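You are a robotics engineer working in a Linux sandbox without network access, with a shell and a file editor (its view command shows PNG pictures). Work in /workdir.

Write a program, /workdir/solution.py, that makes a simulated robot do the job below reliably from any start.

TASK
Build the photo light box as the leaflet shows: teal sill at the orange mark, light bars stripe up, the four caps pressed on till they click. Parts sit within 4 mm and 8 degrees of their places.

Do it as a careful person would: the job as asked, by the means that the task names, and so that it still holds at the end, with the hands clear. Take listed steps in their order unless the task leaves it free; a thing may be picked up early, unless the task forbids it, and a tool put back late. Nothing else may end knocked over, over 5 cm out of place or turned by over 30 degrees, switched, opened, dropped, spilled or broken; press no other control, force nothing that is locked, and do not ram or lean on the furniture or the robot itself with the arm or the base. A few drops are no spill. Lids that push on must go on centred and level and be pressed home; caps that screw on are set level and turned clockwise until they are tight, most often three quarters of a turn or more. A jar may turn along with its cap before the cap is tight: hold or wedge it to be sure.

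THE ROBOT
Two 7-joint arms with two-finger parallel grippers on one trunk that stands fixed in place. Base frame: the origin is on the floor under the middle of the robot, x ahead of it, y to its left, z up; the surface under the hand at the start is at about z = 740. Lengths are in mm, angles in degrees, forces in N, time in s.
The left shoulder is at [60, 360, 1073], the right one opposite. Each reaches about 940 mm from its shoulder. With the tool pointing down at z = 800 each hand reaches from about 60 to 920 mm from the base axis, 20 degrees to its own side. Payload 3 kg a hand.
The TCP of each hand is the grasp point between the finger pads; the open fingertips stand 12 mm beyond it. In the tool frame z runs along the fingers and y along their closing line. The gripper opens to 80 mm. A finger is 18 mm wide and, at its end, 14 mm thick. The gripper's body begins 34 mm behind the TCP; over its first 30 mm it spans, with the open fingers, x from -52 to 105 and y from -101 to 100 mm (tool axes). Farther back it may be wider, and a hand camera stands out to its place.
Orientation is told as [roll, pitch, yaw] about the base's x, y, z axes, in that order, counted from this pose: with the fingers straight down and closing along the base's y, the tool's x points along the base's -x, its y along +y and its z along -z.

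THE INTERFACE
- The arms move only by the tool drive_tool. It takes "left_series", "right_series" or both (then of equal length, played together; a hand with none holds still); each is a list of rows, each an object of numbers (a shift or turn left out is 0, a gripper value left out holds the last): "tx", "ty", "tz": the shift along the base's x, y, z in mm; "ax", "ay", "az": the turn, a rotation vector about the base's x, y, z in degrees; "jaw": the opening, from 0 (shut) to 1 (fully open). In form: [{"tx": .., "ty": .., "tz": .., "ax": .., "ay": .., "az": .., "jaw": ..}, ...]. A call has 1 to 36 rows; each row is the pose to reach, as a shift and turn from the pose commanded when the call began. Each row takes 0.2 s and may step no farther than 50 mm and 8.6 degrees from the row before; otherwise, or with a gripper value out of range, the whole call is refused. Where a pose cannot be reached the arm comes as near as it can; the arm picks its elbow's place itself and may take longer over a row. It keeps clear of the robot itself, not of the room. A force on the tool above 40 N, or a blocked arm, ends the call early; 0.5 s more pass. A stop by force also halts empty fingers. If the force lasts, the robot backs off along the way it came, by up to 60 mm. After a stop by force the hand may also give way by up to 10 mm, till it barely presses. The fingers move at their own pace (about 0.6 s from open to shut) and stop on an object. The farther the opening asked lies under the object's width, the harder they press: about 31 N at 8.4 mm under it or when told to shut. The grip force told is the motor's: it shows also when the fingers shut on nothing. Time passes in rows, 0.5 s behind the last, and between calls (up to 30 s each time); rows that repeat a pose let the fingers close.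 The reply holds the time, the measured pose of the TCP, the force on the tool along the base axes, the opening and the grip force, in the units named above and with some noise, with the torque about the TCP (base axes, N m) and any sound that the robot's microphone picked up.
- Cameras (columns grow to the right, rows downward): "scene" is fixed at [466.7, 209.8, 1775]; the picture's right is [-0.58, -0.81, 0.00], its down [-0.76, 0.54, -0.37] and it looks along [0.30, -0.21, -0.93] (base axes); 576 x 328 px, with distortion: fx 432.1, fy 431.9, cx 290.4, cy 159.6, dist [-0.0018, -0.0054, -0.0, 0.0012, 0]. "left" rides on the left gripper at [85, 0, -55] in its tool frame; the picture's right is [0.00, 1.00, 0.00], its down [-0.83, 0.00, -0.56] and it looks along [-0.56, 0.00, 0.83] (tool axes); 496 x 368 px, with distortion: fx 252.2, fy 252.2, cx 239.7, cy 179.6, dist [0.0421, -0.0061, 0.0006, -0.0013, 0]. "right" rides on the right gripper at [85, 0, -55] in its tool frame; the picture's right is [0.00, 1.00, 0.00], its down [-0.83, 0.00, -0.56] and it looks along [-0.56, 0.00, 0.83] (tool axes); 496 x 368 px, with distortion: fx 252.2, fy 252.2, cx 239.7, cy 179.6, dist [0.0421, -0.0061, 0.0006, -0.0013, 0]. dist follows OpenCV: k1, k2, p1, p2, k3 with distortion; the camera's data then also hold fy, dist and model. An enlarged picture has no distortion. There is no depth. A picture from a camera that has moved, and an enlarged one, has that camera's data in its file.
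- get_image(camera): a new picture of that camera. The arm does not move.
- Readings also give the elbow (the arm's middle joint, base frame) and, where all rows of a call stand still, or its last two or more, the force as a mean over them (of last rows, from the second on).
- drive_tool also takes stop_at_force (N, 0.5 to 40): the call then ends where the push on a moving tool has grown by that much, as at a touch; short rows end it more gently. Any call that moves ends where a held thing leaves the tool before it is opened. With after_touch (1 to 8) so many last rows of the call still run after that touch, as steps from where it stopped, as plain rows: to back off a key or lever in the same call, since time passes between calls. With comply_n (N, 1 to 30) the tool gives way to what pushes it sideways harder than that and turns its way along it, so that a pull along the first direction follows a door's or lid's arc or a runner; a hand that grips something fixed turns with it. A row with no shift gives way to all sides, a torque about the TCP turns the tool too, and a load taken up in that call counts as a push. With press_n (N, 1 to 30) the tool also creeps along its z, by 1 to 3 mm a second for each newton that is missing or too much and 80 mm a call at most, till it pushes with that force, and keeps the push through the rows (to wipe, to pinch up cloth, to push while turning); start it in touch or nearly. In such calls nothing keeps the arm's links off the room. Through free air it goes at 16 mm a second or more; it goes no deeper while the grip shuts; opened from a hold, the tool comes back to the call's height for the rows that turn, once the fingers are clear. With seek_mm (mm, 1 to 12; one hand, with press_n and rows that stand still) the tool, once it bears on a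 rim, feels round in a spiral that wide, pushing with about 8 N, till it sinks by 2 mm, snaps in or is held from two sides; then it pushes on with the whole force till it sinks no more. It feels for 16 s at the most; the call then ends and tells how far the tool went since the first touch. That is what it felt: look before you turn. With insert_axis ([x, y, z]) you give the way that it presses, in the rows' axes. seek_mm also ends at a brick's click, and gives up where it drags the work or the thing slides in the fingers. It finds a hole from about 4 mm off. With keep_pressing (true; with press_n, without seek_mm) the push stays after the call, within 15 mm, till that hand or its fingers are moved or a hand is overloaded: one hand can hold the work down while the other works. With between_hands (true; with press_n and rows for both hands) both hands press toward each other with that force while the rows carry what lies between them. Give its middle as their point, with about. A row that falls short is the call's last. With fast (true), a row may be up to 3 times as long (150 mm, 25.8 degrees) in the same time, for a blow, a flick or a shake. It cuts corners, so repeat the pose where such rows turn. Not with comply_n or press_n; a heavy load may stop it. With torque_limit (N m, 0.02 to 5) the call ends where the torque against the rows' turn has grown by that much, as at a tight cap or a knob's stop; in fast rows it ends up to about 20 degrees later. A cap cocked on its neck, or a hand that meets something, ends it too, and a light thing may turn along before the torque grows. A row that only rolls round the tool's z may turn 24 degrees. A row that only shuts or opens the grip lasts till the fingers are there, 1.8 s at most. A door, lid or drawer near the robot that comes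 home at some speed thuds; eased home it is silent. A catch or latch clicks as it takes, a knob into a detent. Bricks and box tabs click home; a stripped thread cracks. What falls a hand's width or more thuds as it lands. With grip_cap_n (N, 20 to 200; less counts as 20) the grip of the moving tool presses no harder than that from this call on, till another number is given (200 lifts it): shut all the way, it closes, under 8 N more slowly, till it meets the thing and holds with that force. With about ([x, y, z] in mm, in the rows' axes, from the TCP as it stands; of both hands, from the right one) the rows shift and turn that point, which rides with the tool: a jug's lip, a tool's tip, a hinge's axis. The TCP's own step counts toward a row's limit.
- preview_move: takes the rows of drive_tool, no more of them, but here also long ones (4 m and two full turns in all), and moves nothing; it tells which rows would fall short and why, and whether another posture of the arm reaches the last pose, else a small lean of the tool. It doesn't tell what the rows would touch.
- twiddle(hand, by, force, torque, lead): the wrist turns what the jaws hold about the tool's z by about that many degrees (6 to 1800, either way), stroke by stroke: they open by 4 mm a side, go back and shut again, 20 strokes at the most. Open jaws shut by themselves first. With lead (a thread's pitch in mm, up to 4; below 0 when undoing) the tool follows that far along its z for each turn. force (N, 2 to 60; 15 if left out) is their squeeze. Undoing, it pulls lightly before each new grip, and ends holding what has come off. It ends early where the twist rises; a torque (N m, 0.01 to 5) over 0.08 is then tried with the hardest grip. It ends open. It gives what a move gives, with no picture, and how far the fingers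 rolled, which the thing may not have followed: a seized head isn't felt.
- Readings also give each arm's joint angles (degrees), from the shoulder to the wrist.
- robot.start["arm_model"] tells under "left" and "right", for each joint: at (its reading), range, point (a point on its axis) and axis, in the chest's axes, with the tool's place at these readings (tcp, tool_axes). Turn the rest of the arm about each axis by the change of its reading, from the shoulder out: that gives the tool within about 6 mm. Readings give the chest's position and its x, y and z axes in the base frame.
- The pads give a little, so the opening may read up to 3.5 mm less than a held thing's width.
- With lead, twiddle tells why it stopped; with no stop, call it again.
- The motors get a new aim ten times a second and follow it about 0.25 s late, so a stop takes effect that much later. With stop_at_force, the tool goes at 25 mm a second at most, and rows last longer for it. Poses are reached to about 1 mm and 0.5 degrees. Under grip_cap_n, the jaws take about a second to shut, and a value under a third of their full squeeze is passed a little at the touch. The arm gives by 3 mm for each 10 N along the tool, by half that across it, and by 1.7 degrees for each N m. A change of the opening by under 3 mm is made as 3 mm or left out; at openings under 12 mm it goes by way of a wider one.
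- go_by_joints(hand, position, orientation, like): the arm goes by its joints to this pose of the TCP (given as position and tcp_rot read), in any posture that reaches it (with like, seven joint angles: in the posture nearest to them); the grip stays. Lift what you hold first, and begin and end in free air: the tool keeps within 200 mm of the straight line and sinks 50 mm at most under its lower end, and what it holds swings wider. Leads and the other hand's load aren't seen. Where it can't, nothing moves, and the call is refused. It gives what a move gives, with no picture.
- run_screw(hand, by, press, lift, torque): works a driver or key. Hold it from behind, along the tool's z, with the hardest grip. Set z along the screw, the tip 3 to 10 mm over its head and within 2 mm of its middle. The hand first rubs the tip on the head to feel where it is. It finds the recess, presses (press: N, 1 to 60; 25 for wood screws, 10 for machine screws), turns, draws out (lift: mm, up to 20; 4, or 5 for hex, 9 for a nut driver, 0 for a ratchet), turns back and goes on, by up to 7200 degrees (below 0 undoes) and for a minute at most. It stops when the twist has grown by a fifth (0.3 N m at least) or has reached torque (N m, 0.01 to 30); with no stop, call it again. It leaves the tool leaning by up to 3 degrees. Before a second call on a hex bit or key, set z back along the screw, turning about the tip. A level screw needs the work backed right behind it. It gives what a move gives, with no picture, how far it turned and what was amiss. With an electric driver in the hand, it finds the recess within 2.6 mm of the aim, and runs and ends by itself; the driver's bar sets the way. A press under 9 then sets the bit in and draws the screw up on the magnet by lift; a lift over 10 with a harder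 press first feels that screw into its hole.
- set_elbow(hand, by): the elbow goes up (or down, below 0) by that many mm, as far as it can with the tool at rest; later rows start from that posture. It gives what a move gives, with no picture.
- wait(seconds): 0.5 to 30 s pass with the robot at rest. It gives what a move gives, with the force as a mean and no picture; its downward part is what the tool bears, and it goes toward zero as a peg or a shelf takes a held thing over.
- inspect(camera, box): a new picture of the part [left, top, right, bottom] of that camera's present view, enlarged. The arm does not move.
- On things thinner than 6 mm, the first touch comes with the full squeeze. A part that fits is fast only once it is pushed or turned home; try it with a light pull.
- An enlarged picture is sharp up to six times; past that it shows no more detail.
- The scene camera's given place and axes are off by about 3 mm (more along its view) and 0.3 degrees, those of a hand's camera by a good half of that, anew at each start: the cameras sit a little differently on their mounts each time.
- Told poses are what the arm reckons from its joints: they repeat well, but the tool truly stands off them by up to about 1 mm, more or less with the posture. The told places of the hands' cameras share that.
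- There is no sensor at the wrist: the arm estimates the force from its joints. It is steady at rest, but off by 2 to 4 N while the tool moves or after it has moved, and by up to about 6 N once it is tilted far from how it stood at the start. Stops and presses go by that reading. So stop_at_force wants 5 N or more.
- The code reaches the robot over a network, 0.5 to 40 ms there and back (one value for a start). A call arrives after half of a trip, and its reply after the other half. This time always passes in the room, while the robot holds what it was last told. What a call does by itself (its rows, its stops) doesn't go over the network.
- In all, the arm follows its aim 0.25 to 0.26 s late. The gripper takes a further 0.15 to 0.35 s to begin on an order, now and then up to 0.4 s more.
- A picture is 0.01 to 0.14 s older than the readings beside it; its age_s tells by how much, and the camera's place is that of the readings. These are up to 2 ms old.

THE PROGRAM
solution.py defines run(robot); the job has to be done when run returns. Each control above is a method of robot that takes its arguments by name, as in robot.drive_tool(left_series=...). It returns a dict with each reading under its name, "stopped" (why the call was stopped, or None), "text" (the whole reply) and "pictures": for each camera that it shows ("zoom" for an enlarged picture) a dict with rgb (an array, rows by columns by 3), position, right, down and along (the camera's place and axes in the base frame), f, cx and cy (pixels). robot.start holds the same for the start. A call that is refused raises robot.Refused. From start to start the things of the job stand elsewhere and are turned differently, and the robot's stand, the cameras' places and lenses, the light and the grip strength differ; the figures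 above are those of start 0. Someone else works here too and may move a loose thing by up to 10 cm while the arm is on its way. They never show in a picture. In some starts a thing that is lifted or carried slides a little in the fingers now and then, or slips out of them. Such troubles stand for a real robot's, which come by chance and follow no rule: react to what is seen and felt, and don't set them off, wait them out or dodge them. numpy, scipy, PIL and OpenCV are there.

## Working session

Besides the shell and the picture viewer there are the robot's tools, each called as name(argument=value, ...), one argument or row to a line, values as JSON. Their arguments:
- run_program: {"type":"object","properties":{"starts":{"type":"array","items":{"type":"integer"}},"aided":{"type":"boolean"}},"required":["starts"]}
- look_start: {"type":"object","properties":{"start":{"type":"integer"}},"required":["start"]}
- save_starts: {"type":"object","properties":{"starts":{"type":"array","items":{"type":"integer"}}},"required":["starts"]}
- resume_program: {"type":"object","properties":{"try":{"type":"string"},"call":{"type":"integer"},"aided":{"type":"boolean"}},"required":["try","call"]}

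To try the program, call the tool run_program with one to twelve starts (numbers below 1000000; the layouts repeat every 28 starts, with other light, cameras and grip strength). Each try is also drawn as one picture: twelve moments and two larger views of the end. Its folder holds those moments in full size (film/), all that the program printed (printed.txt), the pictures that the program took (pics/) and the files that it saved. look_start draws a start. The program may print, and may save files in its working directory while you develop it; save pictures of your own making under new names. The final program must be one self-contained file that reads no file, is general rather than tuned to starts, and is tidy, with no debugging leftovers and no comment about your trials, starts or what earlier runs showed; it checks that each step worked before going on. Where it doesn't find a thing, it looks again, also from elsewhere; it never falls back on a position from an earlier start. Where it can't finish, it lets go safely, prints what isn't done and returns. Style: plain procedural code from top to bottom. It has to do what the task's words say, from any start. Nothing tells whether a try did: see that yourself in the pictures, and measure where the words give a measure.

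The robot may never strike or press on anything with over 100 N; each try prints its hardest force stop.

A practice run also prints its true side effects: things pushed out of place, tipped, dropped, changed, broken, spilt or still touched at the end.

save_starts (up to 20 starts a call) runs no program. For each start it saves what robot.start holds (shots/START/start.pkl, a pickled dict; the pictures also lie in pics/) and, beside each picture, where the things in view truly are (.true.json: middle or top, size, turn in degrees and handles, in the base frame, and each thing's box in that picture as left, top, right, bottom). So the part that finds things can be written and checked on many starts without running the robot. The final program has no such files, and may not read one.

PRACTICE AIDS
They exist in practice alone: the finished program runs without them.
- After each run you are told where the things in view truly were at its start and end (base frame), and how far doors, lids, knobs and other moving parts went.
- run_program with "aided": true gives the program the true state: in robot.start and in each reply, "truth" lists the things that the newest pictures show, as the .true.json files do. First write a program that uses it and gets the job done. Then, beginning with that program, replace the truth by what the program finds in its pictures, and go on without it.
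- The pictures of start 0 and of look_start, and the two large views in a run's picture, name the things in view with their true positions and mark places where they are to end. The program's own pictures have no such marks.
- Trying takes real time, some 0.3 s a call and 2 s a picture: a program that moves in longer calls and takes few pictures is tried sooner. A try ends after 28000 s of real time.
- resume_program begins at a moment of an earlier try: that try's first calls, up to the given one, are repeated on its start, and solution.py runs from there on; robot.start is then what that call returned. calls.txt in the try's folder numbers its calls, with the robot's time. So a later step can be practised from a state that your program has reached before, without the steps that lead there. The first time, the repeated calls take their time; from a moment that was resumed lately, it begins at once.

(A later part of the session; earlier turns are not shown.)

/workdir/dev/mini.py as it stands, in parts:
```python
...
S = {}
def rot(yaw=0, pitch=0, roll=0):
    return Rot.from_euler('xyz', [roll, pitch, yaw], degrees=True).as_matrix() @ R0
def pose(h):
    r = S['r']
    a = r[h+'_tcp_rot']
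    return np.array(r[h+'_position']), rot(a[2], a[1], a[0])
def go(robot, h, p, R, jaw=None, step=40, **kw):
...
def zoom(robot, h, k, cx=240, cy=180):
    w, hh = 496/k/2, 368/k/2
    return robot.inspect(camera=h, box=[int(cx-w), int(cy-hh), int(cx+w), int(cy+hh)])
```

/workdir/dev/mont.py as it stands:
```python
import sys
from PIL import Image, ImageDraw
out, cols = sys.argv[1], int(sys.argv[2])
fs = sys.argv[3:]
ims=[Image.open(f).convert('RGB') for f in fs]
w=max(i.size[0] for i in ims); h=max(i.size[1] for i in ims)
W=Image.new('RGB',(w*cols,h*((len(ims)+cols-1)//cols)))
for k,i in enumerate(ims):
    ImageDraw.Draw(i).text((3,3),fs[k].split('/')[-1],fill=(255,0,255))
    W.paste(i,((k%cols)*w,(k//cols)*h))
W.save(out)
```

View /workdir/m.png

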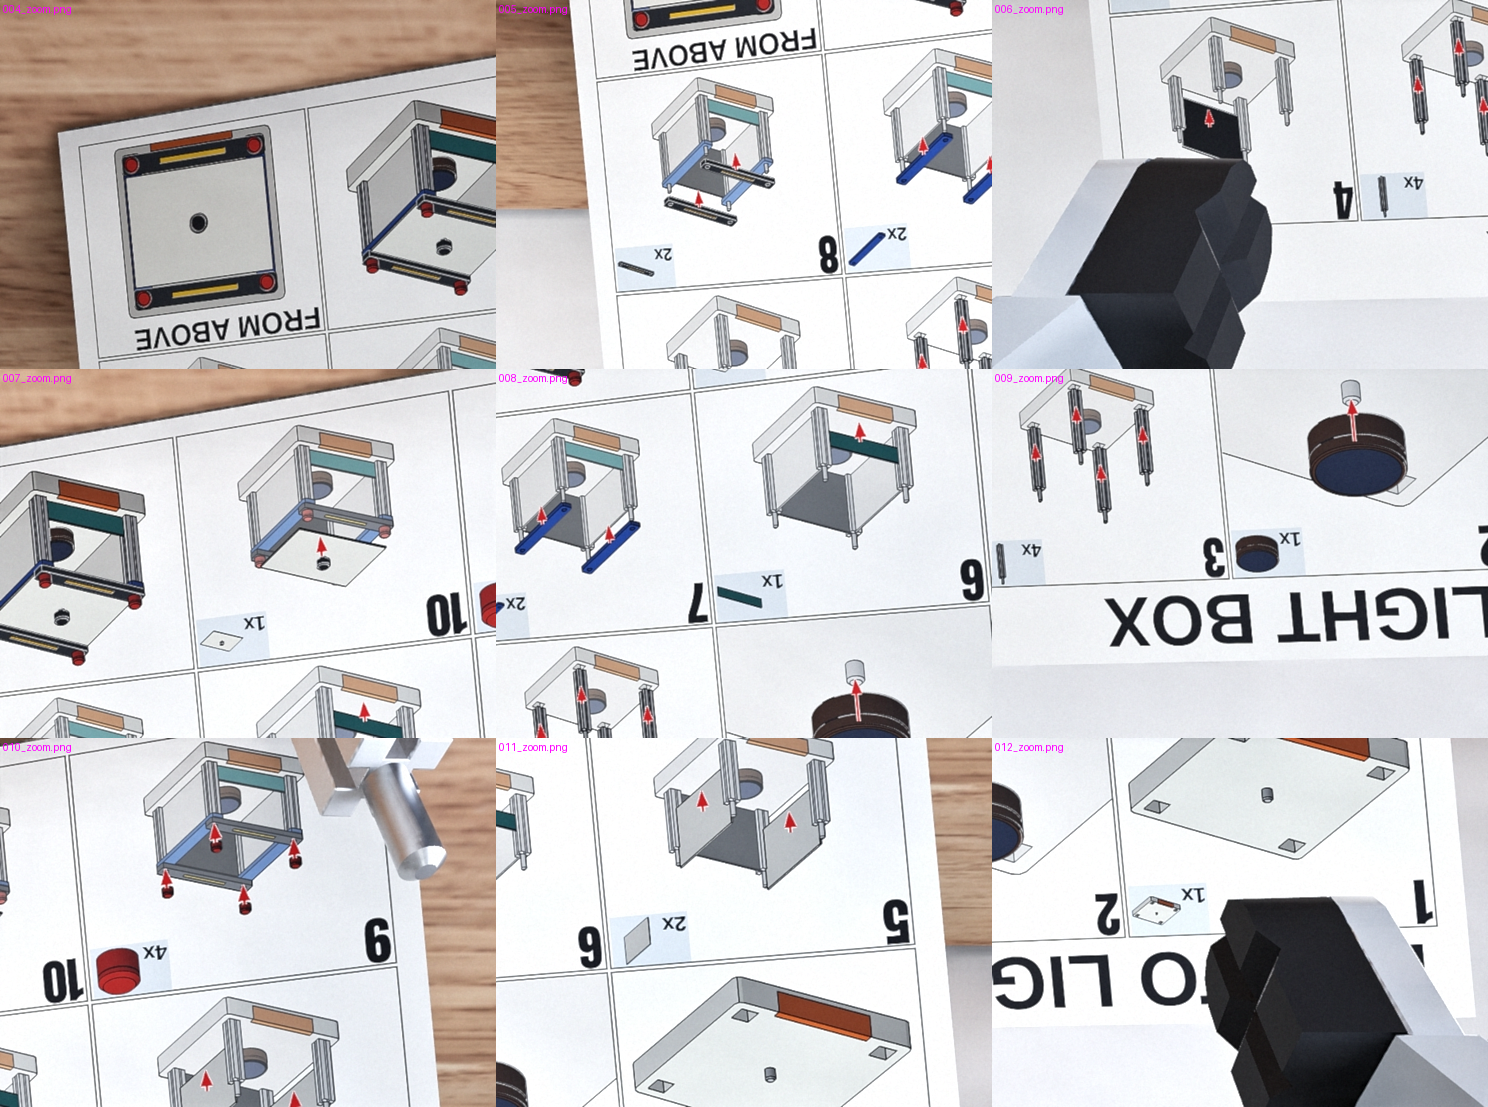

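View /workdir/m1.png

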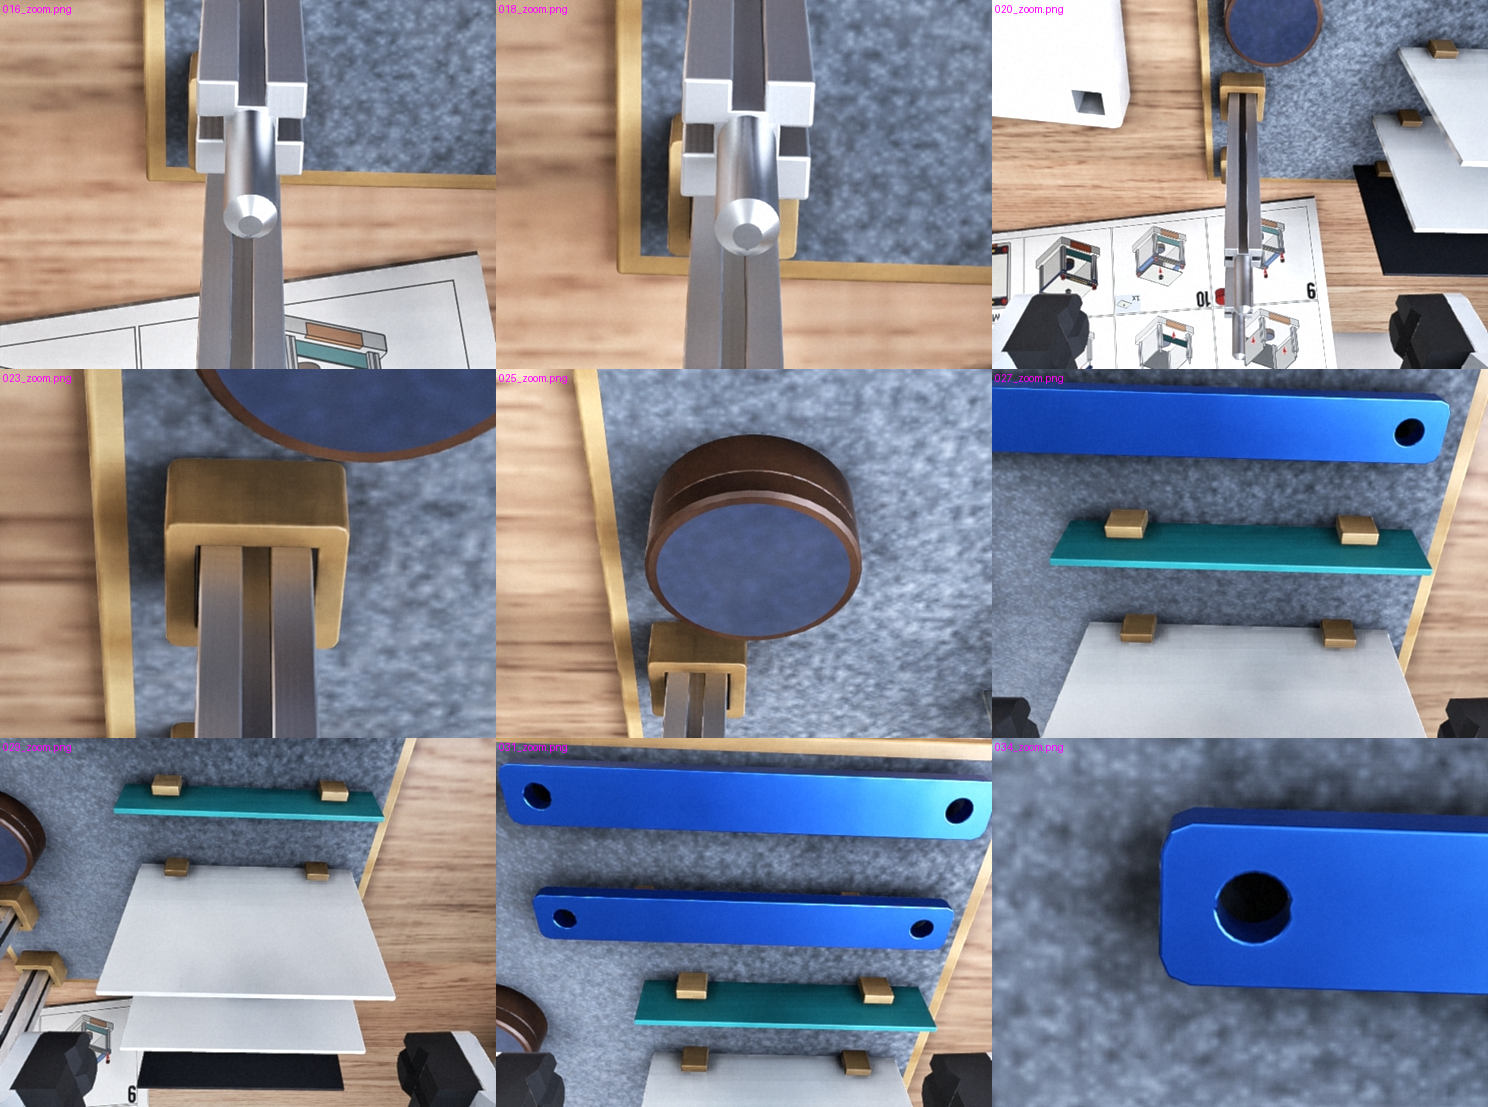

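View /workdir/m2.png

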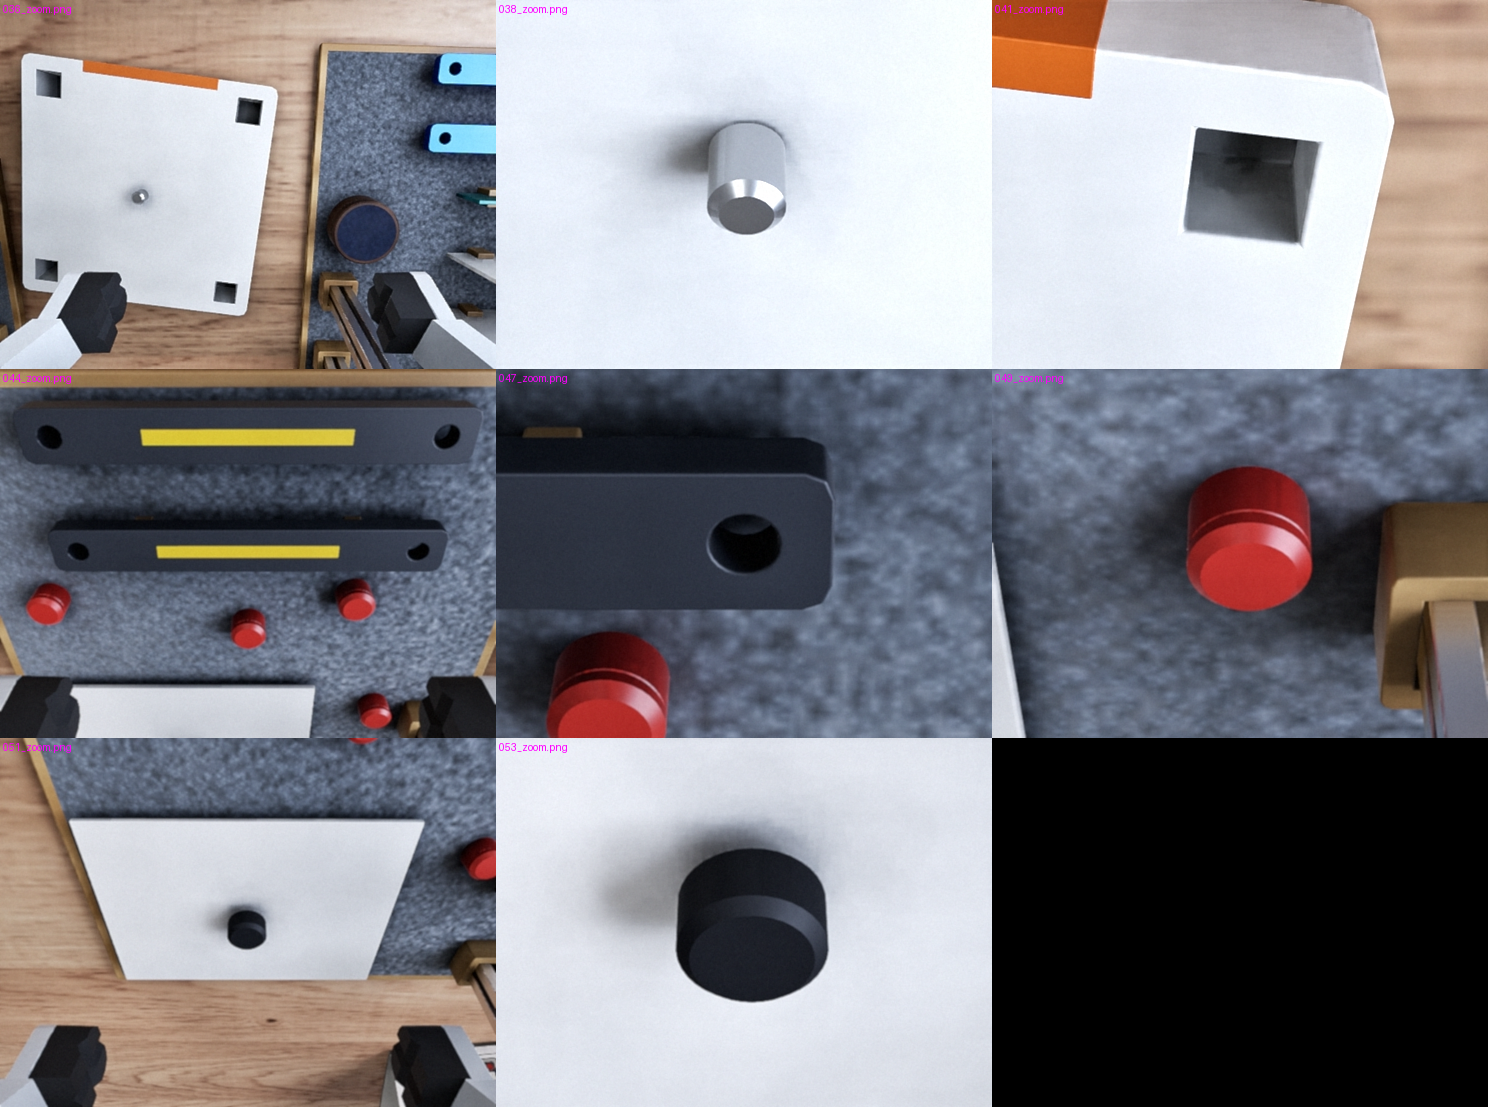

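```bash
cd /workdir; cat > dev/t1.py <<'EOF'
import pickle, numpy as np, cv2, sys
sys.path.insert(0,'dev')
from mini import *
np.set_printoptions(precision=2, suppress=True, linewidth=150)
tiles=[]
for k in range(20):
    s=pickle.load(open(f'shots/{k}/start.pkl','rb'))
    S['r']=s
    for h in ('left','right'):
        p,R=pose(h); c=s['pictures'][h]
        Rc=np.c_[c['right'],c['down'],c['along']]
        a=np.radians(34); Rn=np.c_[[0,1,0],[-np.cos(a),0,-np.sin(a)],[-np.sin(a),0,np.cos(a)]]
        if k<10: print(k,h,R.T@(c['position']-p), Rot.from_matrix(Rn.T@R.T@Rc).as_rotvec(degrees=True), c['f'],c['cx'],c['cy'],c.get('dist'), s[h+'_tcp_rot'], s[h+'_grip_width'])
        K=np.array([[c['f'],0,c['cx']],[0,c.get('fy',c['f']),c['cy']],[0,0,1]])
        Kn=np.array([[1000,0,650],[0,1000,-230],[0,0,1.]])
        m1,m2=cv2.initUndistortRectifyMap(K,np.array(c['dist'],float),None,Kn,(300,300),cv2.CV_32FC1)
        t=cv2.remap(c['rgb'],m1,m2,cv2.INTER_CUBIC)
        for g in range(0,300,50):
            cv2.line(t,(g,0),(g,299),(0,255,0),1); cv2.line(t,(0,g),(299,g),(0,255,0),1)
        if k<8: tiles.append(t)
im=np.vstack([np.hstack(tiles[i:i+4]) for i in range(0,16,4)])
cv2.imwrite('m.png',im[...,::-1])
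EOF
python3 dev/t1.py; cat runs/003_start0/pics/016_zoom.json
```

```text
0 left [ 85.39   0.1  -53.95] [-0.09 -0.07 -0.03] 252.2 239.7 179.6 [ 0.04 -0.01  0.   -0.    0.  ] [0.0, 0.1, 0.0] 80.0
0 right [ 86.1  -0.5 -55.1] [-0.12 -0.11 -0.03] 252.2 239.7 179.6 [ 0.04 -0.01  0.   -0.    0.  ] [0.0, 0.0, 0.0] 80.0
1 left [ 84.9   -0.55 -54.2 ] [-0.19  0.07 -0.02] 252.2 239.7 179.6 [ 0.04 -0.01  0.   -0.    0.  ] [0.0, 0.0, -0.1] 80.2
1 right [ 85.2   -0.99 -54.95] [-0.18  0.03 -0.06] 252.2 239.7 179.6 [ 0.04 -0.01  0.   -0.    0.  ] [-0.2, 0.1, 0.2] 80.2
2 left [ 85.1   0.2 -54.1] [-0.23 -0.01  0.03] 252.2 239.7 179.6 [ 0.04 -0.01  0.   -0.    0.  ] [0.0, 0.0, 0.0] 80.0
2 right [ 86.11   0.55 -55.05] [-0.24  0.04  0.05] 252.2 239.7 179.6 [ 0.04 -0.01  0.   -0.    0.  ] [0.0, -0.1, -0.1] 80.0
3 left [ 84.5   -0.15 -54.4 ] [-0.18  0.07 -0.02] 252.2 239.7 179.6 [ 0.04 -0.01  0.   -0.    0.  ] [0.0, 0.0, -0.1] 80.2
3 right [ 84.     0.7  -54.65] [-0.18  0.03 -0.06] 252.2 239.7 179.6 [ 0.04 -0.01  0.   -0.    0.  ] [0.1, -0.1, 0.0] 80.2
4 left [ 85.19  -0.25 -54.3 ] [-0.13 -0.07 -0.04] 252.2 239.7 179.6 [ 0.04 -0.01  0.   -0.    0.  ] [0.0, 0.2, 0.3] 80.1
4 right [ 85.8   -0.35 -55.1 ] [-0.11 -0.01  0.03] 252.2 239.7 179.6 [ 0.04 -0.01  0.   -0.    0.  ] [0.0, 0.0, -0.1] 80.1
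5 left [ 85.5   0.1 -54.2] [-0.22 -0.16  0.02] 252.2 239.7 179.6 [ 0.04 -0.01  0.   -0.    0.  ] [0.0, 0.0, 0.0] 80.0
5 right [ 86.3  -0.3 -55.2] [-0.23 -0.15  0.01] 252.2 239.7 179.6 [ 0.04 -0.01  0.   -0.    0.  ] [0.0, 0.0, 0.0] 80.0
6 left [ 84.8    0.19 -54.25] [-0.2  -0.03  0.02] 252.2 239.7 179.6 [ 0.04 -0.01  0.   -0.    0.  ] [0.3, 0.1, -0.4] 80.0
6 right [ 84.8    0.85 -55.  ] [-0.2   0.   -0.05] 252.2 239.7 179.6 [ 0.04 -0.01  0.   -0.    0.  ] [0.0, 0.0, -0.1] 80.0
7 left [ 85.3  -0.2 -54.3] [-0.19  0.11  0.  ] 252.2 239.7 179.6 [ 0.04 -0.01  0.   -0.    0.  ] [0.0, 0.0, 0.0] 80.1
7 right [ 85.    -0.85 -54.9 ] [-0.21  0.19 -0.04] 252.2 239.7 179.6 [ 0.04 -0.01  0.   -0.    0.  ] [0.0, 0.0, -0.1] 80.1
8 left [ 84.9   0.1 -54.2] [-0.18  0.08 -0.06] 252.2 239.7 179.6 [ 0.04 -0.01  0.   -0.    0.  ] [0.0, 0.0, 0.0] 79.9
8 right [ 84.6    0.9  -55.05] [-0.18  0.04  0.01] 252.2 239.7 179.6 [ 0.04 -0.01  0.   -0.    0.  ] [0.1, -0.1, 0.0] 79.9
9 left [ 85.09   0.15 -53.95] [-0.25  0.07 -0.04] 252.2 239.7 179.6 [ 0.04 -0.01  0.   -0.    0.  ] [0.1, 0.1, -0.1] 80.0
9 right [ 85.3    0.95 -54.8 ] [-0.13  0.09 -0.08] 252.2 239.7 179.6 [ 0.04 -0.01  0.   -0.    0.  ] [0.0, 0.0, -0.1] 80.0
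{"position": [689.9, 126.5, 1061.4], "right": [0.003, 1.0, -0.0007], "down": [0.8312, -0.0021, 0.5561], "along": [0.5561, -0.0023, -0.8312], "f": 1264.8, "cx": 248.7, "cy": 184.9, "age_s": 0.066}
```

View /workdir/m.png

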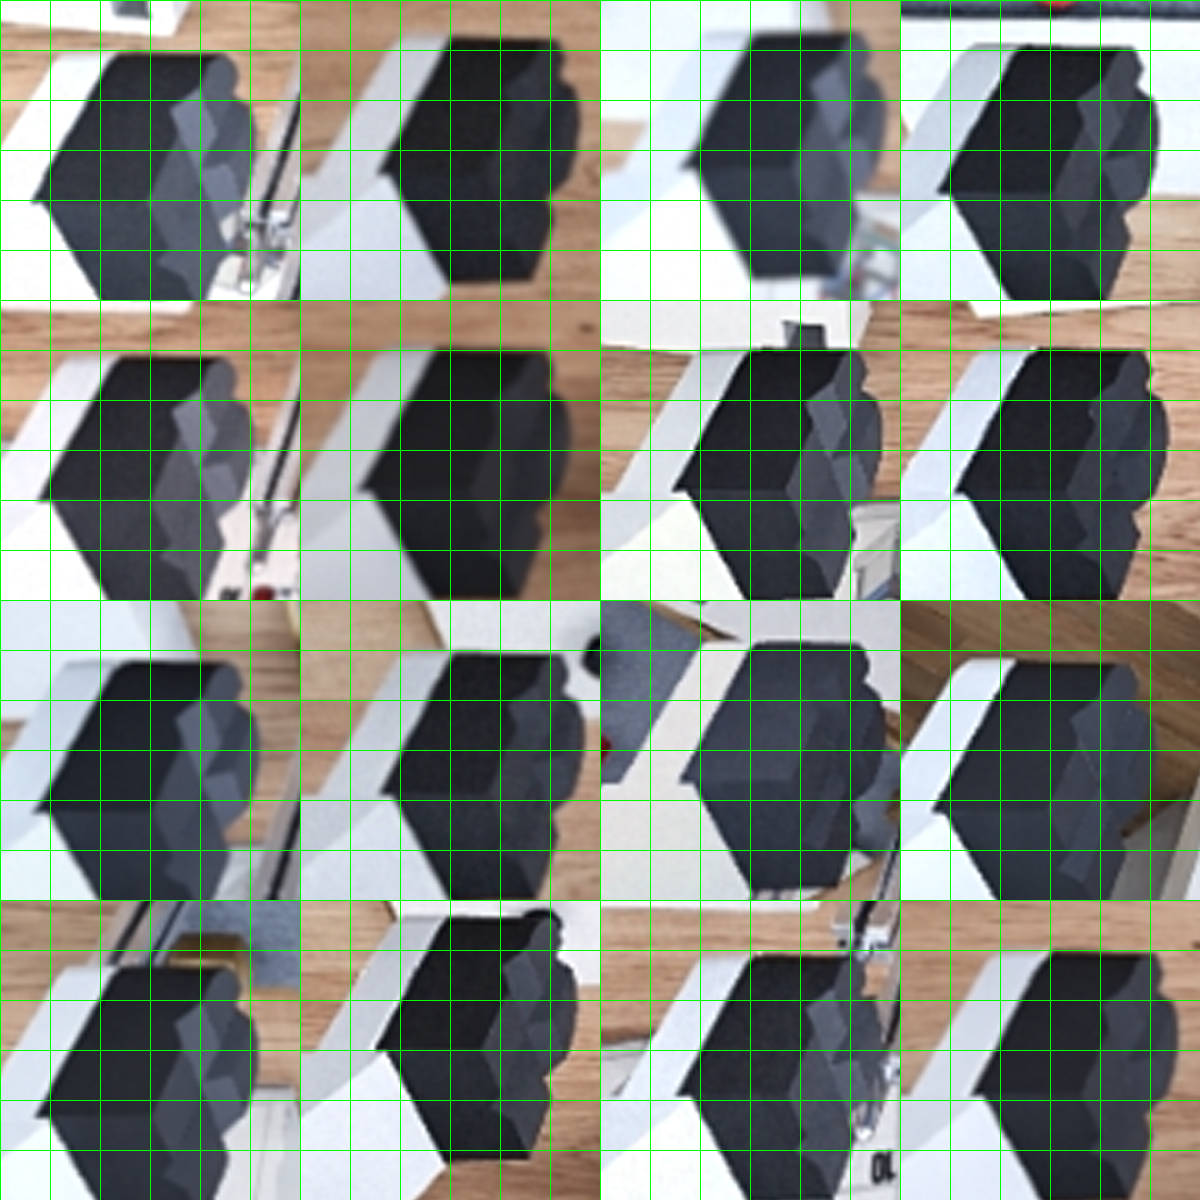

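```bash
cd /workdir; cat dev/mini.py > solution.py; cat >> solution.py <<'EOF'
def run(robot):
    S['r'] = robot.start
    log=[]
    def snap(h,k=None,tag='',cx=240,cy=180):
        t0=time.time()
        r = robot.get_image(camera=h) if k is None else zoom(robot,h,k,cx,cy)
        c = r['pictures'][h if k is None else 'zoom']
        log.append(dict(tag=tag,h=h,cam=c,read={a:b for a,b in S['r'].items() if a not in('pictures','truth')}, keys=list(r.keys())))
        p,R=pose(h)
        print('   cam', np.round(R.T@(c['position']-p),2), round(time.time()-t0,2), list(r.keys())[:6])
    def settle(h,n=2):
        for i in range(n):
            S['r']=r=robot.wait(seconds=0.5)
            print('   wait', r['time'], r[h+'_position'], r[h+'_tcp_rot'], r[h+'_force'], r[h+'_joint angles'])
    go(robot,'right',[500,-450,1080],rot())
    h='left'
    for yaw,pitch,p in [(0,0,[700,-37,930]),(0,-20,[720,-37,950]),(-45,0,[700,-20,930]),(-90,0,[690,-20,930]),(-135,0,[690,-20,930]),(-180,0,[690,-20,930]),(-180,20,[720,-37,930]),(-90,0,[690,-20,1000]),(0,0,[650,0,1000]),(45,0,[690,-20,930]),(0,0,[690,-20,930])]:
        go(robot,h,p,rot(yaw,pitch))
        settle(h,3)
        snap(h,1.3,'base',240,150)
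    snap(h,4,'fl',110,290); snap(h,4,'fr',380,290)
    go(robot,h,[690,-20,930],rot(),jaw=0); settle(h); snap(h,4,'fc',240,290)
    go(robot,h,[450,150,1100],rot(-90,-56),jaw=1); settle(h,1)
    for yaw in (0,90,180):
        go(robot,'right',[450,-150,1100],rot(yaw/2)); go(robot,'right',[450,-150,1100],rot(yaw)); settle('right',1)
        snap(h,None,'grip%d'%yaw); snap(h,1.8,'grip%d'%yaw,240,210)
    go(robot,'right',[450,-250,1100],rot(90)); go(robot,'right',[500,-450,1080],rot())
    go(robot,h,[600,50,1000],rot())
    go(robot,h,[710,-37,900],rot(),jaw=0.4); settle(h)
    go(robot,h,[710,-37,784],rot(),step=20); settle(h)
    r=robot.drive_tool(left_series=[{'jaw':0}]); S['r']=r; print(r['text'])
    for i in range(4):
        go(robot,h,[700-10*i,-37,784],rot(),step=3)
    snap(h,None,'drag')
    r=robot.drive_tool(left_series=[{'jaw':0.5}]); S['r']=r
    go(robot,h,[670,-37,930],rot())
    snap(h,None,'drag')
    pickle.dump(log,open('log.pkl','wb'))
EOF
```

```text
(no output)
```

run_program(
  starts=[0],
  aided=true,
)

```text
start 0: the program ran to its end; ended at 105 s after 97 calls; force stops 0; side effects: none; picture: runs/004_start0/film.png
truly, at the start (base frame, mm): light box base middle [710.0, -37.0, 762.0], turned -98.0 degrees; show plinth middle [743.0, 143.0, 759.0], turned 163.0 degrees; grooved post middle [872.0, 124.0, 827.0], turned -92.0 degrees; grooved post middle [855.0, -198.0, 827.0], turned -90.0 degrees; grooved post middle [802.0, 126.0, 827.0], turned -92.0 degrees; grooved post middle [785.0, -198.0, 827.0], turned -90.0 degrees; backdrop panel middle [880.0, 291.0, 800.0], turned -92.0 degrees; diffuser panel middle [825.0, 293.0, 800.0], turned -92.0 degrees; diffuser panel middle [770.0, 295.0, 800.0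], turned -92.0 degrees; front sill middle [718.0, 296.0, 762.0], turned -92.0 degrees; side rail middle [669.0, 277.0, 760.0], turned -92.0 degrees; light bar middle [647.0, -310.0, 761.0], turned -90.0 degrees; side rail middle [617.0, 279.0, 760.0], turned -92.0 degrees; light bar middle [595.0, -310.0, 761.0], turned -90.0 degrees; diffuser roof middle [812.0, -355.0, 761.0], turned -90.0 degrees; corner cap middle [772.0, -233.0, 755.0], turned -12.0 degrees
truly, at the end (base frame, mm): light box base middle [670.0, -38.0, 762.0], turned -100.0 degrees; show plinth middle [743.0, 143.0, 759.0], turned 163.0 degrees; grooved post middle [872.0, 124.0, 827.0], turned -92.0 degrees; grooved post middle [855.0, -198.0, 827.0], turned -90.0 degrees; grooved post middle [802.0, 126.0, 827.0], turned -92.0 degrees; grooved post middle [785.0, -198.0, 827.0], turned -90.0 degrees; backdrop panel middle [880.0, 291.0, 800.0], turned -92.0 degrees; diffuser panel middle [825.0, 293.0, 800.0], turned -92.0 degrees; diffuser panel middle [770.0, 295.0, 800.0], turned -92.0 degrees; front sill middle [718.0, 296.0, 762.0], turned -92.0 degrees; side rail middle [669.0, 277.0, 760.0], turned -92.0 degrees; light bar middle [647.0, -310.0, 761.0], turned -90.0 degrees; side rail middle [617.0, 279.0, 760.0], turned -92.0 degrees; light bar middle [595.0, -310.0, 761.0], turned -90.0 degrees; diffuser roof middle [812.0, -355.0, 761.0], turned -90.0 degrees; corner cap middle [772.0, -233.0, 755.0], turned -12.0 degrees
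ictures']
   cam [ 85.71  -0.15 -54.58] 0.38 ['stopped', 'text', '1.82 times; it has an f, cx and cy of its own', 'truth', 'pictures']
go right [ 450 -250 1100] [450.0, -250.6, 1099.9] [0.0, -0.2, 89.8] [-1.4, 2.1, 0.8] None [] 0.67
go right [ 500 -450 1080] [499.6, -449.5, 1080.7] [0.1, 0.2, 0.1] [-0.5, -0.2, 1.0] None [] 0.87
go left [ 600   50 1000] [600.7, 49.9, 999.8] [-0.3, 0.0, 0.3] [2.6, -0.7, 2.7] None [] 0.84
go left [710 -37 900] [709.3, -37.2, 899.5] [0.3, 0.1, -0.2] [0.7, 1.3, 1.2] None [] 0.63
   wait 90.7 [709.6, -36.8, 899.9] [0.2, -0.1, -0.1] [0.3, 0.9, 1.5] [8.3, 56.8, 37.8, 66.3, -33.9, 67.4, 45.7]
   wait 91.7 [709.6, -36.8, 899.9] [0.2, -0.1, -0.1] [0.3, 0.9, 1.6] [8.3, 56.8, 37.8, 66.3, -33.9, 67.4, 45.7]
go left [710 -37 784] [709.4, -37.0, 784.3] [0.2, 0.0, -0.1] [0.1, -0.7, 4.3] None [] 0.44
   wait 94.5 [709.4, -36.9, 784.3] [0.1, -0.1, -0.1] [-0.2, -1.3, 3.4] [11.3, 66.6, 32.8, 64.3, -35.8, 58.5, 46.1]
   wait 95.5 [709.4, -36.8, 784.3] [0.1, -0.1, -0.1] [-0.3, -1.2, 3.5] [11.3, 66.6, 32.8, 64.3, -35.8, 58.5, 46.1]
time: 96.6
left_position: [709.5, -36.2, 784.3]
left_tcp_rot: [0.1, 0.0, 0.0]
left_force: [0.3, 0.8, 2.3]
left_mean force: [0.07, -0.07, 2.96]
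left_wrist_torque: [0.24, 0.13, 0.02]
left_grip_width: 9.8
left_grip_force: 31.4
left_joint angles: [11.2, 66.5, 32.8, 64.4, -35.7, 58.5, 46.1]
left_elbow: [363.1, 254.8, 1135.0]
right_position: [500.1, -449.5, 1080.2]
right_tcp_rot: [0.0, 0.2, 0.4]
right_force: [-1.7, 1.1, -1.4]
right_mean force: [-1.76, 1.0, -1.31]
right_wrist_torque: [0.03, -0.34, 0.14]
right_grip_width: 80.0
right_grip_force: 0.1
right_joint angles: [-7.7, -17.2, -3.6, 135.9, -1.2, 61.6, -10.9]
right_elbow: [45.0, -362.9, 1399.0]
left joints allow a turn about the tool's z of: [260.0, -80.0]
chest position: [0.2, 0.2, 1072.9]
chest axes: [[1.0, 0.0, 0.0], [0.0, 1.0, -0.0001], [0.0, 0.0001, 1.0]]
go left [700 -37 784] [702.6, -36.8, 784.3] [0.1, -0.4, 0.0] [6.0, 0.7, 1.0] None [] 0.61
go left [690 -37 784] [691.1, -36.9, 784.3] [-0.1, 0.1, 0.1] [8.3, 0.0, 0.6] None [] 0.68
go left [680 -37 784] [680.2, -37.3, 784.2] [-0.1, 0.1, 0.1] [9.4, -1.5, -0.4] None [] 0.93
go left [670 -37 784] [669.7, -37.1, 784.5] [0.0, 0.1, 0.0] [8.5, 0.6, 1.3] None [] 0.59
   cam [ 85.39  -0.2  -53.75] 0.34 ['stopped', 'text', 'taken', 'truth', 'pictures']
go left [670 -37 930] [667.1, -37.6, 929.4] [-0.1, 0.0, -0.5] [-1.1, -0.8, 0.8] None [] 0.34
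   cam [ 85.31   0.16 -54.1 ] 0.63 ['stopped', 'text', 'taken', 'truth', 'pictures']
```

```bash
cd /workdir; head -62 runs/004_start0/printed.txt | cut -c1-150; ls runs/004_start0; cd runs/004_start0/pics; python3 ../../../dev/mont.py /workdir/m.png 4 $(ls *png | grep -v ^000 | head -14);  python3 ../../../dev/mont.py /workdir/m1.png 3 $(ls *png | grep -v ^000 | tail -n +15 | head -6)
```

```text
go right [ 500 -450 1080] [500.5, -449.2, 1080.5] [0.0, 0.0, 0.0] [-1.3, 0.0, 0.0] None [] 0.56
go left [700 -37 930] [699.4, -36.5, 929.6] [0.2, 0.3, 0.0] [1.6, 1.1, 2.4] None [] 0.61
   wait 6.0 [699.2, -37.0, 929.5] [0.1, 0.1, 0.0] [0.7, 0.8, 0.7] [23.8, 46.5, 12.0, 70.4, -9.6, 64.1, 36.3]
   wait 7.0 [699.3, -36.9, 929.5] [0.1, 0.1, 0.0] [0.8, 0.7, 0.7] [23.8, 46.5, 12.0, 70.4, -9.6, 64.1, 36.3]
   wait 8.0 [699.3, -36.9, 929.5] [0.1, 0.1, 0.0] [0.8, 0.7, 0.6] [23.8, 46.5, 12.0, 70.4, -9.6, 64.1, 36.3]
   cam [ 85.59   0.19 -54.35] 0.38 ['stopped', 'text', '1.32 times; it has an f, cx and cy of its own', 'truth', 'pictures']
go left [720 -37 950] [720.0, -36.7, 951.2] [0.0, -20.1, 0.2] [-1.8, -0.1, -1.0] None [] 0.38
   wait 10.3 [720.2, -37.1, 950.4] [0.0, -20.0, 0.1] [-2.3, -1.4, -0.9] [28.4, 38.9, 5.0, 84.8, -21.0, 41.1, 46.1]
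   wait 11.3 [720.2, -37.1, 950.4] [0.0, -20.0, 0.1] [-2.3, -1.4, -1.0] [28.4, 38.9, 5.0, 84.8, -21.0, 41.1, 46.1]
   wait 12.3 [720.2, -37.1, 950.4] [0.0, -20.0, 0.1] [-2.1, -1.4, -1.0] [28.4, 38.9, 5.0, 84.8, -21.0, 41.1, 46.1]
   cam [ 8.561e+01 -3.000e-02 -5.425e+01] 0.32 ['stopped', 'text', '1.32 times; it has an f, cx and cy of its own', 'truth', 'pictures']
go left [700 -20 930] [700.1, -20.8, 930.2] [-0.3, -0.2, -45.1] [0.9, 0.8, 1.3] None [] 0.48
   wait 15.2 [700.3, -19.9, 930.1] [-0.3, -0.2, -44.8] [0.3, -0.5, 1.7] [17.1, 45.6, 19.5, 73.8, -15.1, 63.1, -6.9]
   wait 16.3 [700.3, -19.9, 930.2] [-0.3, -0.2, -44.8] [0.4, -0.4, 1.6] [17.1, 45.5, 19.5, 73.8, -15.1, 63.1, -6.9]
   wait 17.3 [700.3, -19.9, 930.2] [-0.3, -0.2, -44.8] [0.5, -0.5, 1.7] [17.1, 45.5, 19.5, 73.8, -15.1, 63.1, -6.9]
   cam [ 85.16  -0.34 -54.1 ] 0.56 ['stopped', 'text', '1.32 times; it has an f, cx and cy of its own', 'truth', 'pictures']
go left [690 -20 930] [689.4, -20.0, 930.3] [0.3, 0.0, -90.5] [0.5, -1.4, 1.4] None [] 0.44
   wait 20.0 [689.5, -19.9, 930.0] [0.3, 0.0, -90.2] [1.0, -1.8, 1.9] [12.0, 44.9, 26.7, 77.3, -21.2, 62.5, -48.5]
   wait 21.0 [689.5, -19.9, 930.0] [0.3, 0.0, -90.2] [1.0, -1.8, 1.8] [12.0, 44.9, 26.7, 77.3, -21.2, 62.5, -48.5]
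   wait 22.0 [689.5, -19.9, 930.1] [0.3, 0.0, -90.2] [1.2, -1.8, 1.7] [12.0, 44.9, 26.7, 77.3, -21.2, 62.5, -48.5]
   cam [ 85.1   -0.21 -54.2 ] 0.43 ['stopped', 'text', '1.32 times; it has an f, cx and cy of its own', 'truth', 'pictures']
go left [690 -20 930] [691.0, -20.3, 929.9] [-0.1, 0.3, -135.4] [-0.6, -0.3, 0.4] None [] 0.42
   wait 24.8 [691.0, -20.3, 929.9] [-0.1, 0.2, -135.2] [-0.6, -0.4, 0.4] [7.8, 47.3, 33.5, 76.0, -27.0, 64.5, -90.9]
   wait 25.8 [691.0, -20.3, 929.9] [-0.1, 0.2, -135.2] [-0.6, -0.3, 0.5] [7.8, 47.3, 33.5, 76.0, -27.0, 64.5, -90.9]
   wait 26.8 [691.0, -20.3, 929.9] [-0.1, 0.2, -135.2] [-0.6, -0.3, 0.5] [7.8, 47.3, 33.5, 76.0, -27.0, 64.5, -90.9]
   cam [ 84.69  -0.46 -54.2 ] 0.37 ['stopped', 'text', '1.32 times; it has an f, cx and cy of its own', 'truth', 'pictures']
go left [690 -20 930] [689.3, -19.6, 930.0] [0.1, 0.1, 180.0] [0.8, -0.5, 0.8] None [] 0.47
   wait 29.5 [689.3, -19.8, 929.5] [0.2, 0.1, -179.9] [0.4, 0.7, 1.1] [2.4, 50.1, 41.8, 76.3, -33.9, 66.1, -132.5]
   wait 30.5 [689.3, -19.8, 929.6] [0.2, 0.1, -179.9] [0.3, 0.6, 1.1] [2.4, 50.1, 41.8, 76.3, -33.9, 66.1, -132.5]
   wait 31.5 [689.3, -19.8, 929.6] [0.2, 0.1, -179.9] [0.4, 0.7, 1.1] [2.4, 50.1, 41.8, 76.3, -33.9, 66.1, -132.5]
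   cam [ 8.499e+01  4.000e-02 -5.405e+01] 0.32 ['stopped', 'text', '1.32 times; it has an f, cx and cy of its own', 'truth', 'pictures']
go left [720 -37 930] [720.0, -36.9, 930.3] [-0.3, 19.9, 179.8] [-0.5, 0.5, -0.6] None [] 0.34
   wait 33.8 [720.1, -36.7, 930.3] [-0.3, 19.9, 179.8] [-0.4, 0.7, -0.4] [6.6, 46.5, 34.6, 82.7, -48.4, 47.9, -120.9]
   wait 34.8 [720.1, -36.7, 930.3] [-0.3, 19.9, 179.8] [-0.4, 0.7, -0.4] [6.6, 46.5, 34.6, 82.7, -48.4, 47.9, -120.9]
   wait 35.8 [720.1, -36.7, 930.3] [-0.3, 19.9, 179.8] [-0.4, 0.7, -0.4] [6.6, 46.5, 34.6, 82.7, -48.4, 47.9, -120.9]
   cam [ 84.74   0.   -54.3 ] 0.34 ['stopped', 'text', '1.32 times; it has an f, cx and cy of its own', 'truth', 'pictures']
go left [ 690  -20 1000] [690.0, -20.2, 1000.0] [0.0, 0.2, -89.8] [1.1, -1.1, -0.6] None [] 0.64
   wait 39.8 [689.8, -20.4, 1000.3] [0.1, 0.1, -89.8] [1.5, -0.8, -0.1] [11.7, 41.4, 28.4, 72.8, -19.7, 70.5, -49.2]
   wait 40.8 [689.9, -20.4, 1000.3] [0.1, 0.1, -89.8] [1.6, -0.9, -0.2] [11.7, 41.4, 28.4, 72.8, -19.7, 70.5, -49.2]
   wait 41.8 [689.8, -20.4, 1000.3] [0.1, 0.1, -89.8] [1.5, -0.8, -0.2] [11.7, 41.4, 28.4, 72.8, -19.7, 70.5, -49.2]
   cam [ 85.1   -0.11 -53.75] 0.32 ['stopped', 'text', '1.32 times; it has an f, cx and cy of its own', 'truth', 'pictures']
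go left [ 650    0 1000] [650.2, 0.0, 999.2] [0.0, -0.4, 0.1] [0.4, 0.0, 2.4] None [] 0.71
   wait 45.7 [650.2, -0.1, 999.1] [0.0, -0.3, -0.2] [0.5, -0.2, 2.0] [17.7, 29.7, 16.8, 88.8, -9.5, 62.6, 36.6]
   wait 46.7 [650.2, -0.1, 999.1] [0.0, -0.3, -0.2] [0.6, -0.2, 2.2] [17.7, 29.7, 16.8, 88.8, -9.5, 62.6, 36.6]
   wait 47.7 [650.2, -0.1, 999.1] [0.0, -0.3, -0.2] [0.5, -0.2, 2.1] [17.7, 29.7, 16.8, 88.8, -9.5, 62.6, 36.6]
   cam [ 85.22  -0.1  -54.25] 0.36 ['stopped', 'text', '1.32 times; it has an f, cx and cy of its own', 'truth', 'pictures']
go left [690 -20 930] [690.0, -20.3, 931.1] [0.0, 0.2, 45.5] [2.1, 0.0, 2.5] None [] 0.44
   wait 50.5 [690.1, -19.8, 930.7] [0.0, 0.2, 45.2] [1.4, -0.1, 2.3] [25.4, 42.2, 7.8, 77.2, -5.8, 61.1, 79.2]
   wait 51.5 [690.1, -19.8, 930.6] [0.1, 0.2, 45.2] [1.5, -0.1, 2.3] [25.4, 42.2, 7.8, 77.2, -5.8, 61.1, 79.2]
   wait 52.5 [690.0, -19.8, 930.6] [0.1, 0.2, 45.2] [1.4, -0.2, 2.3] [25.4, 42.2, 7.8, 77.2, -5.8, 61.1, 79.2]
   cam [ 85.47   0.25 -54.3 ] 0.53 ['stopped', 'text', '1.32 times; it has an f, cx and cy of its own', 'truth', 'pictures']
go left [690 -20 930] [690.1, -19.9, 929.9] [-0.3, -0.2, -0.1] [0.3, -0.4, 0.7] None [] 0.45
   wait 55.2 [689.9, -20.1, 929.8] [-0.3, -0.2, 0.1] [0.3, -0.2, 0.8] [20.1, 42.7, 15.1, 77.6, -11.5, 60.8, 37.0]
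   wait 56.2 [689.9, -20.1, 929.9] [-0.3, -0.2, 0.1] [0.3, -0.1, 0.8] [20.1, 42.7, 15.1, 77.6, -11.5, 60.8, 37.0]
   wait 57.2 [689.9, -20.1, 929.8] [-0.3, -0.2, 0.1] [0.3, -0.1, 0.7] [20.1, 42.7, 15.1, 77.6, -11.5, 60.8, 37.0]
   cam [ 85.31  -0.13 -54.1 ] 0.42 ['stopped', 'text', '1.32 times; it has an f, cx and cy of its own', 'truth', 'pictures']
   cam [ 85.31  -0.13 -54.1 ] 0.31 ['stopped', 'text', '4.07 times; it has an f, cx and cy of its own', 'truth', 'pictures']
   cam [ 85.31  -0.13 -54.1 ] 0.32 ['stopped', 'text', '4.07 times; it has an f, cx and cy of its own', 'truth', 'pictures']
go left [690 -20 930] [689.7, -19.9, 929.9] [0.0, 0.3, 0.1] [-0.6, 0.5, 0.8] None [] 0.37
   wait 59.7 [689.7, -20.0, 929.9] [0.0, 0.3, 0.1] [-0.6, 0.6, 0.9] [20.2, 43.1, 15.0, 76.9, -11.4, 61.8, 37.0]
   wait 60.7 [689.7, -19.9, 929.9] [0.0, 0.3, 0.1] [-0.6, 0.5, 0.8] [20.2, 43.1, 15.0, 76.9, -11.4, 61.8, 37.0]
   cam [ 85.18  -0.25 -54.05] 0.36 ['stopped', 'text', '4.02 times; it has an f, cx and cy of its own', 'truth', 'pictures']
calls.txt
film
film.png
log.pkl
pics
printed.txt
solution.py
```

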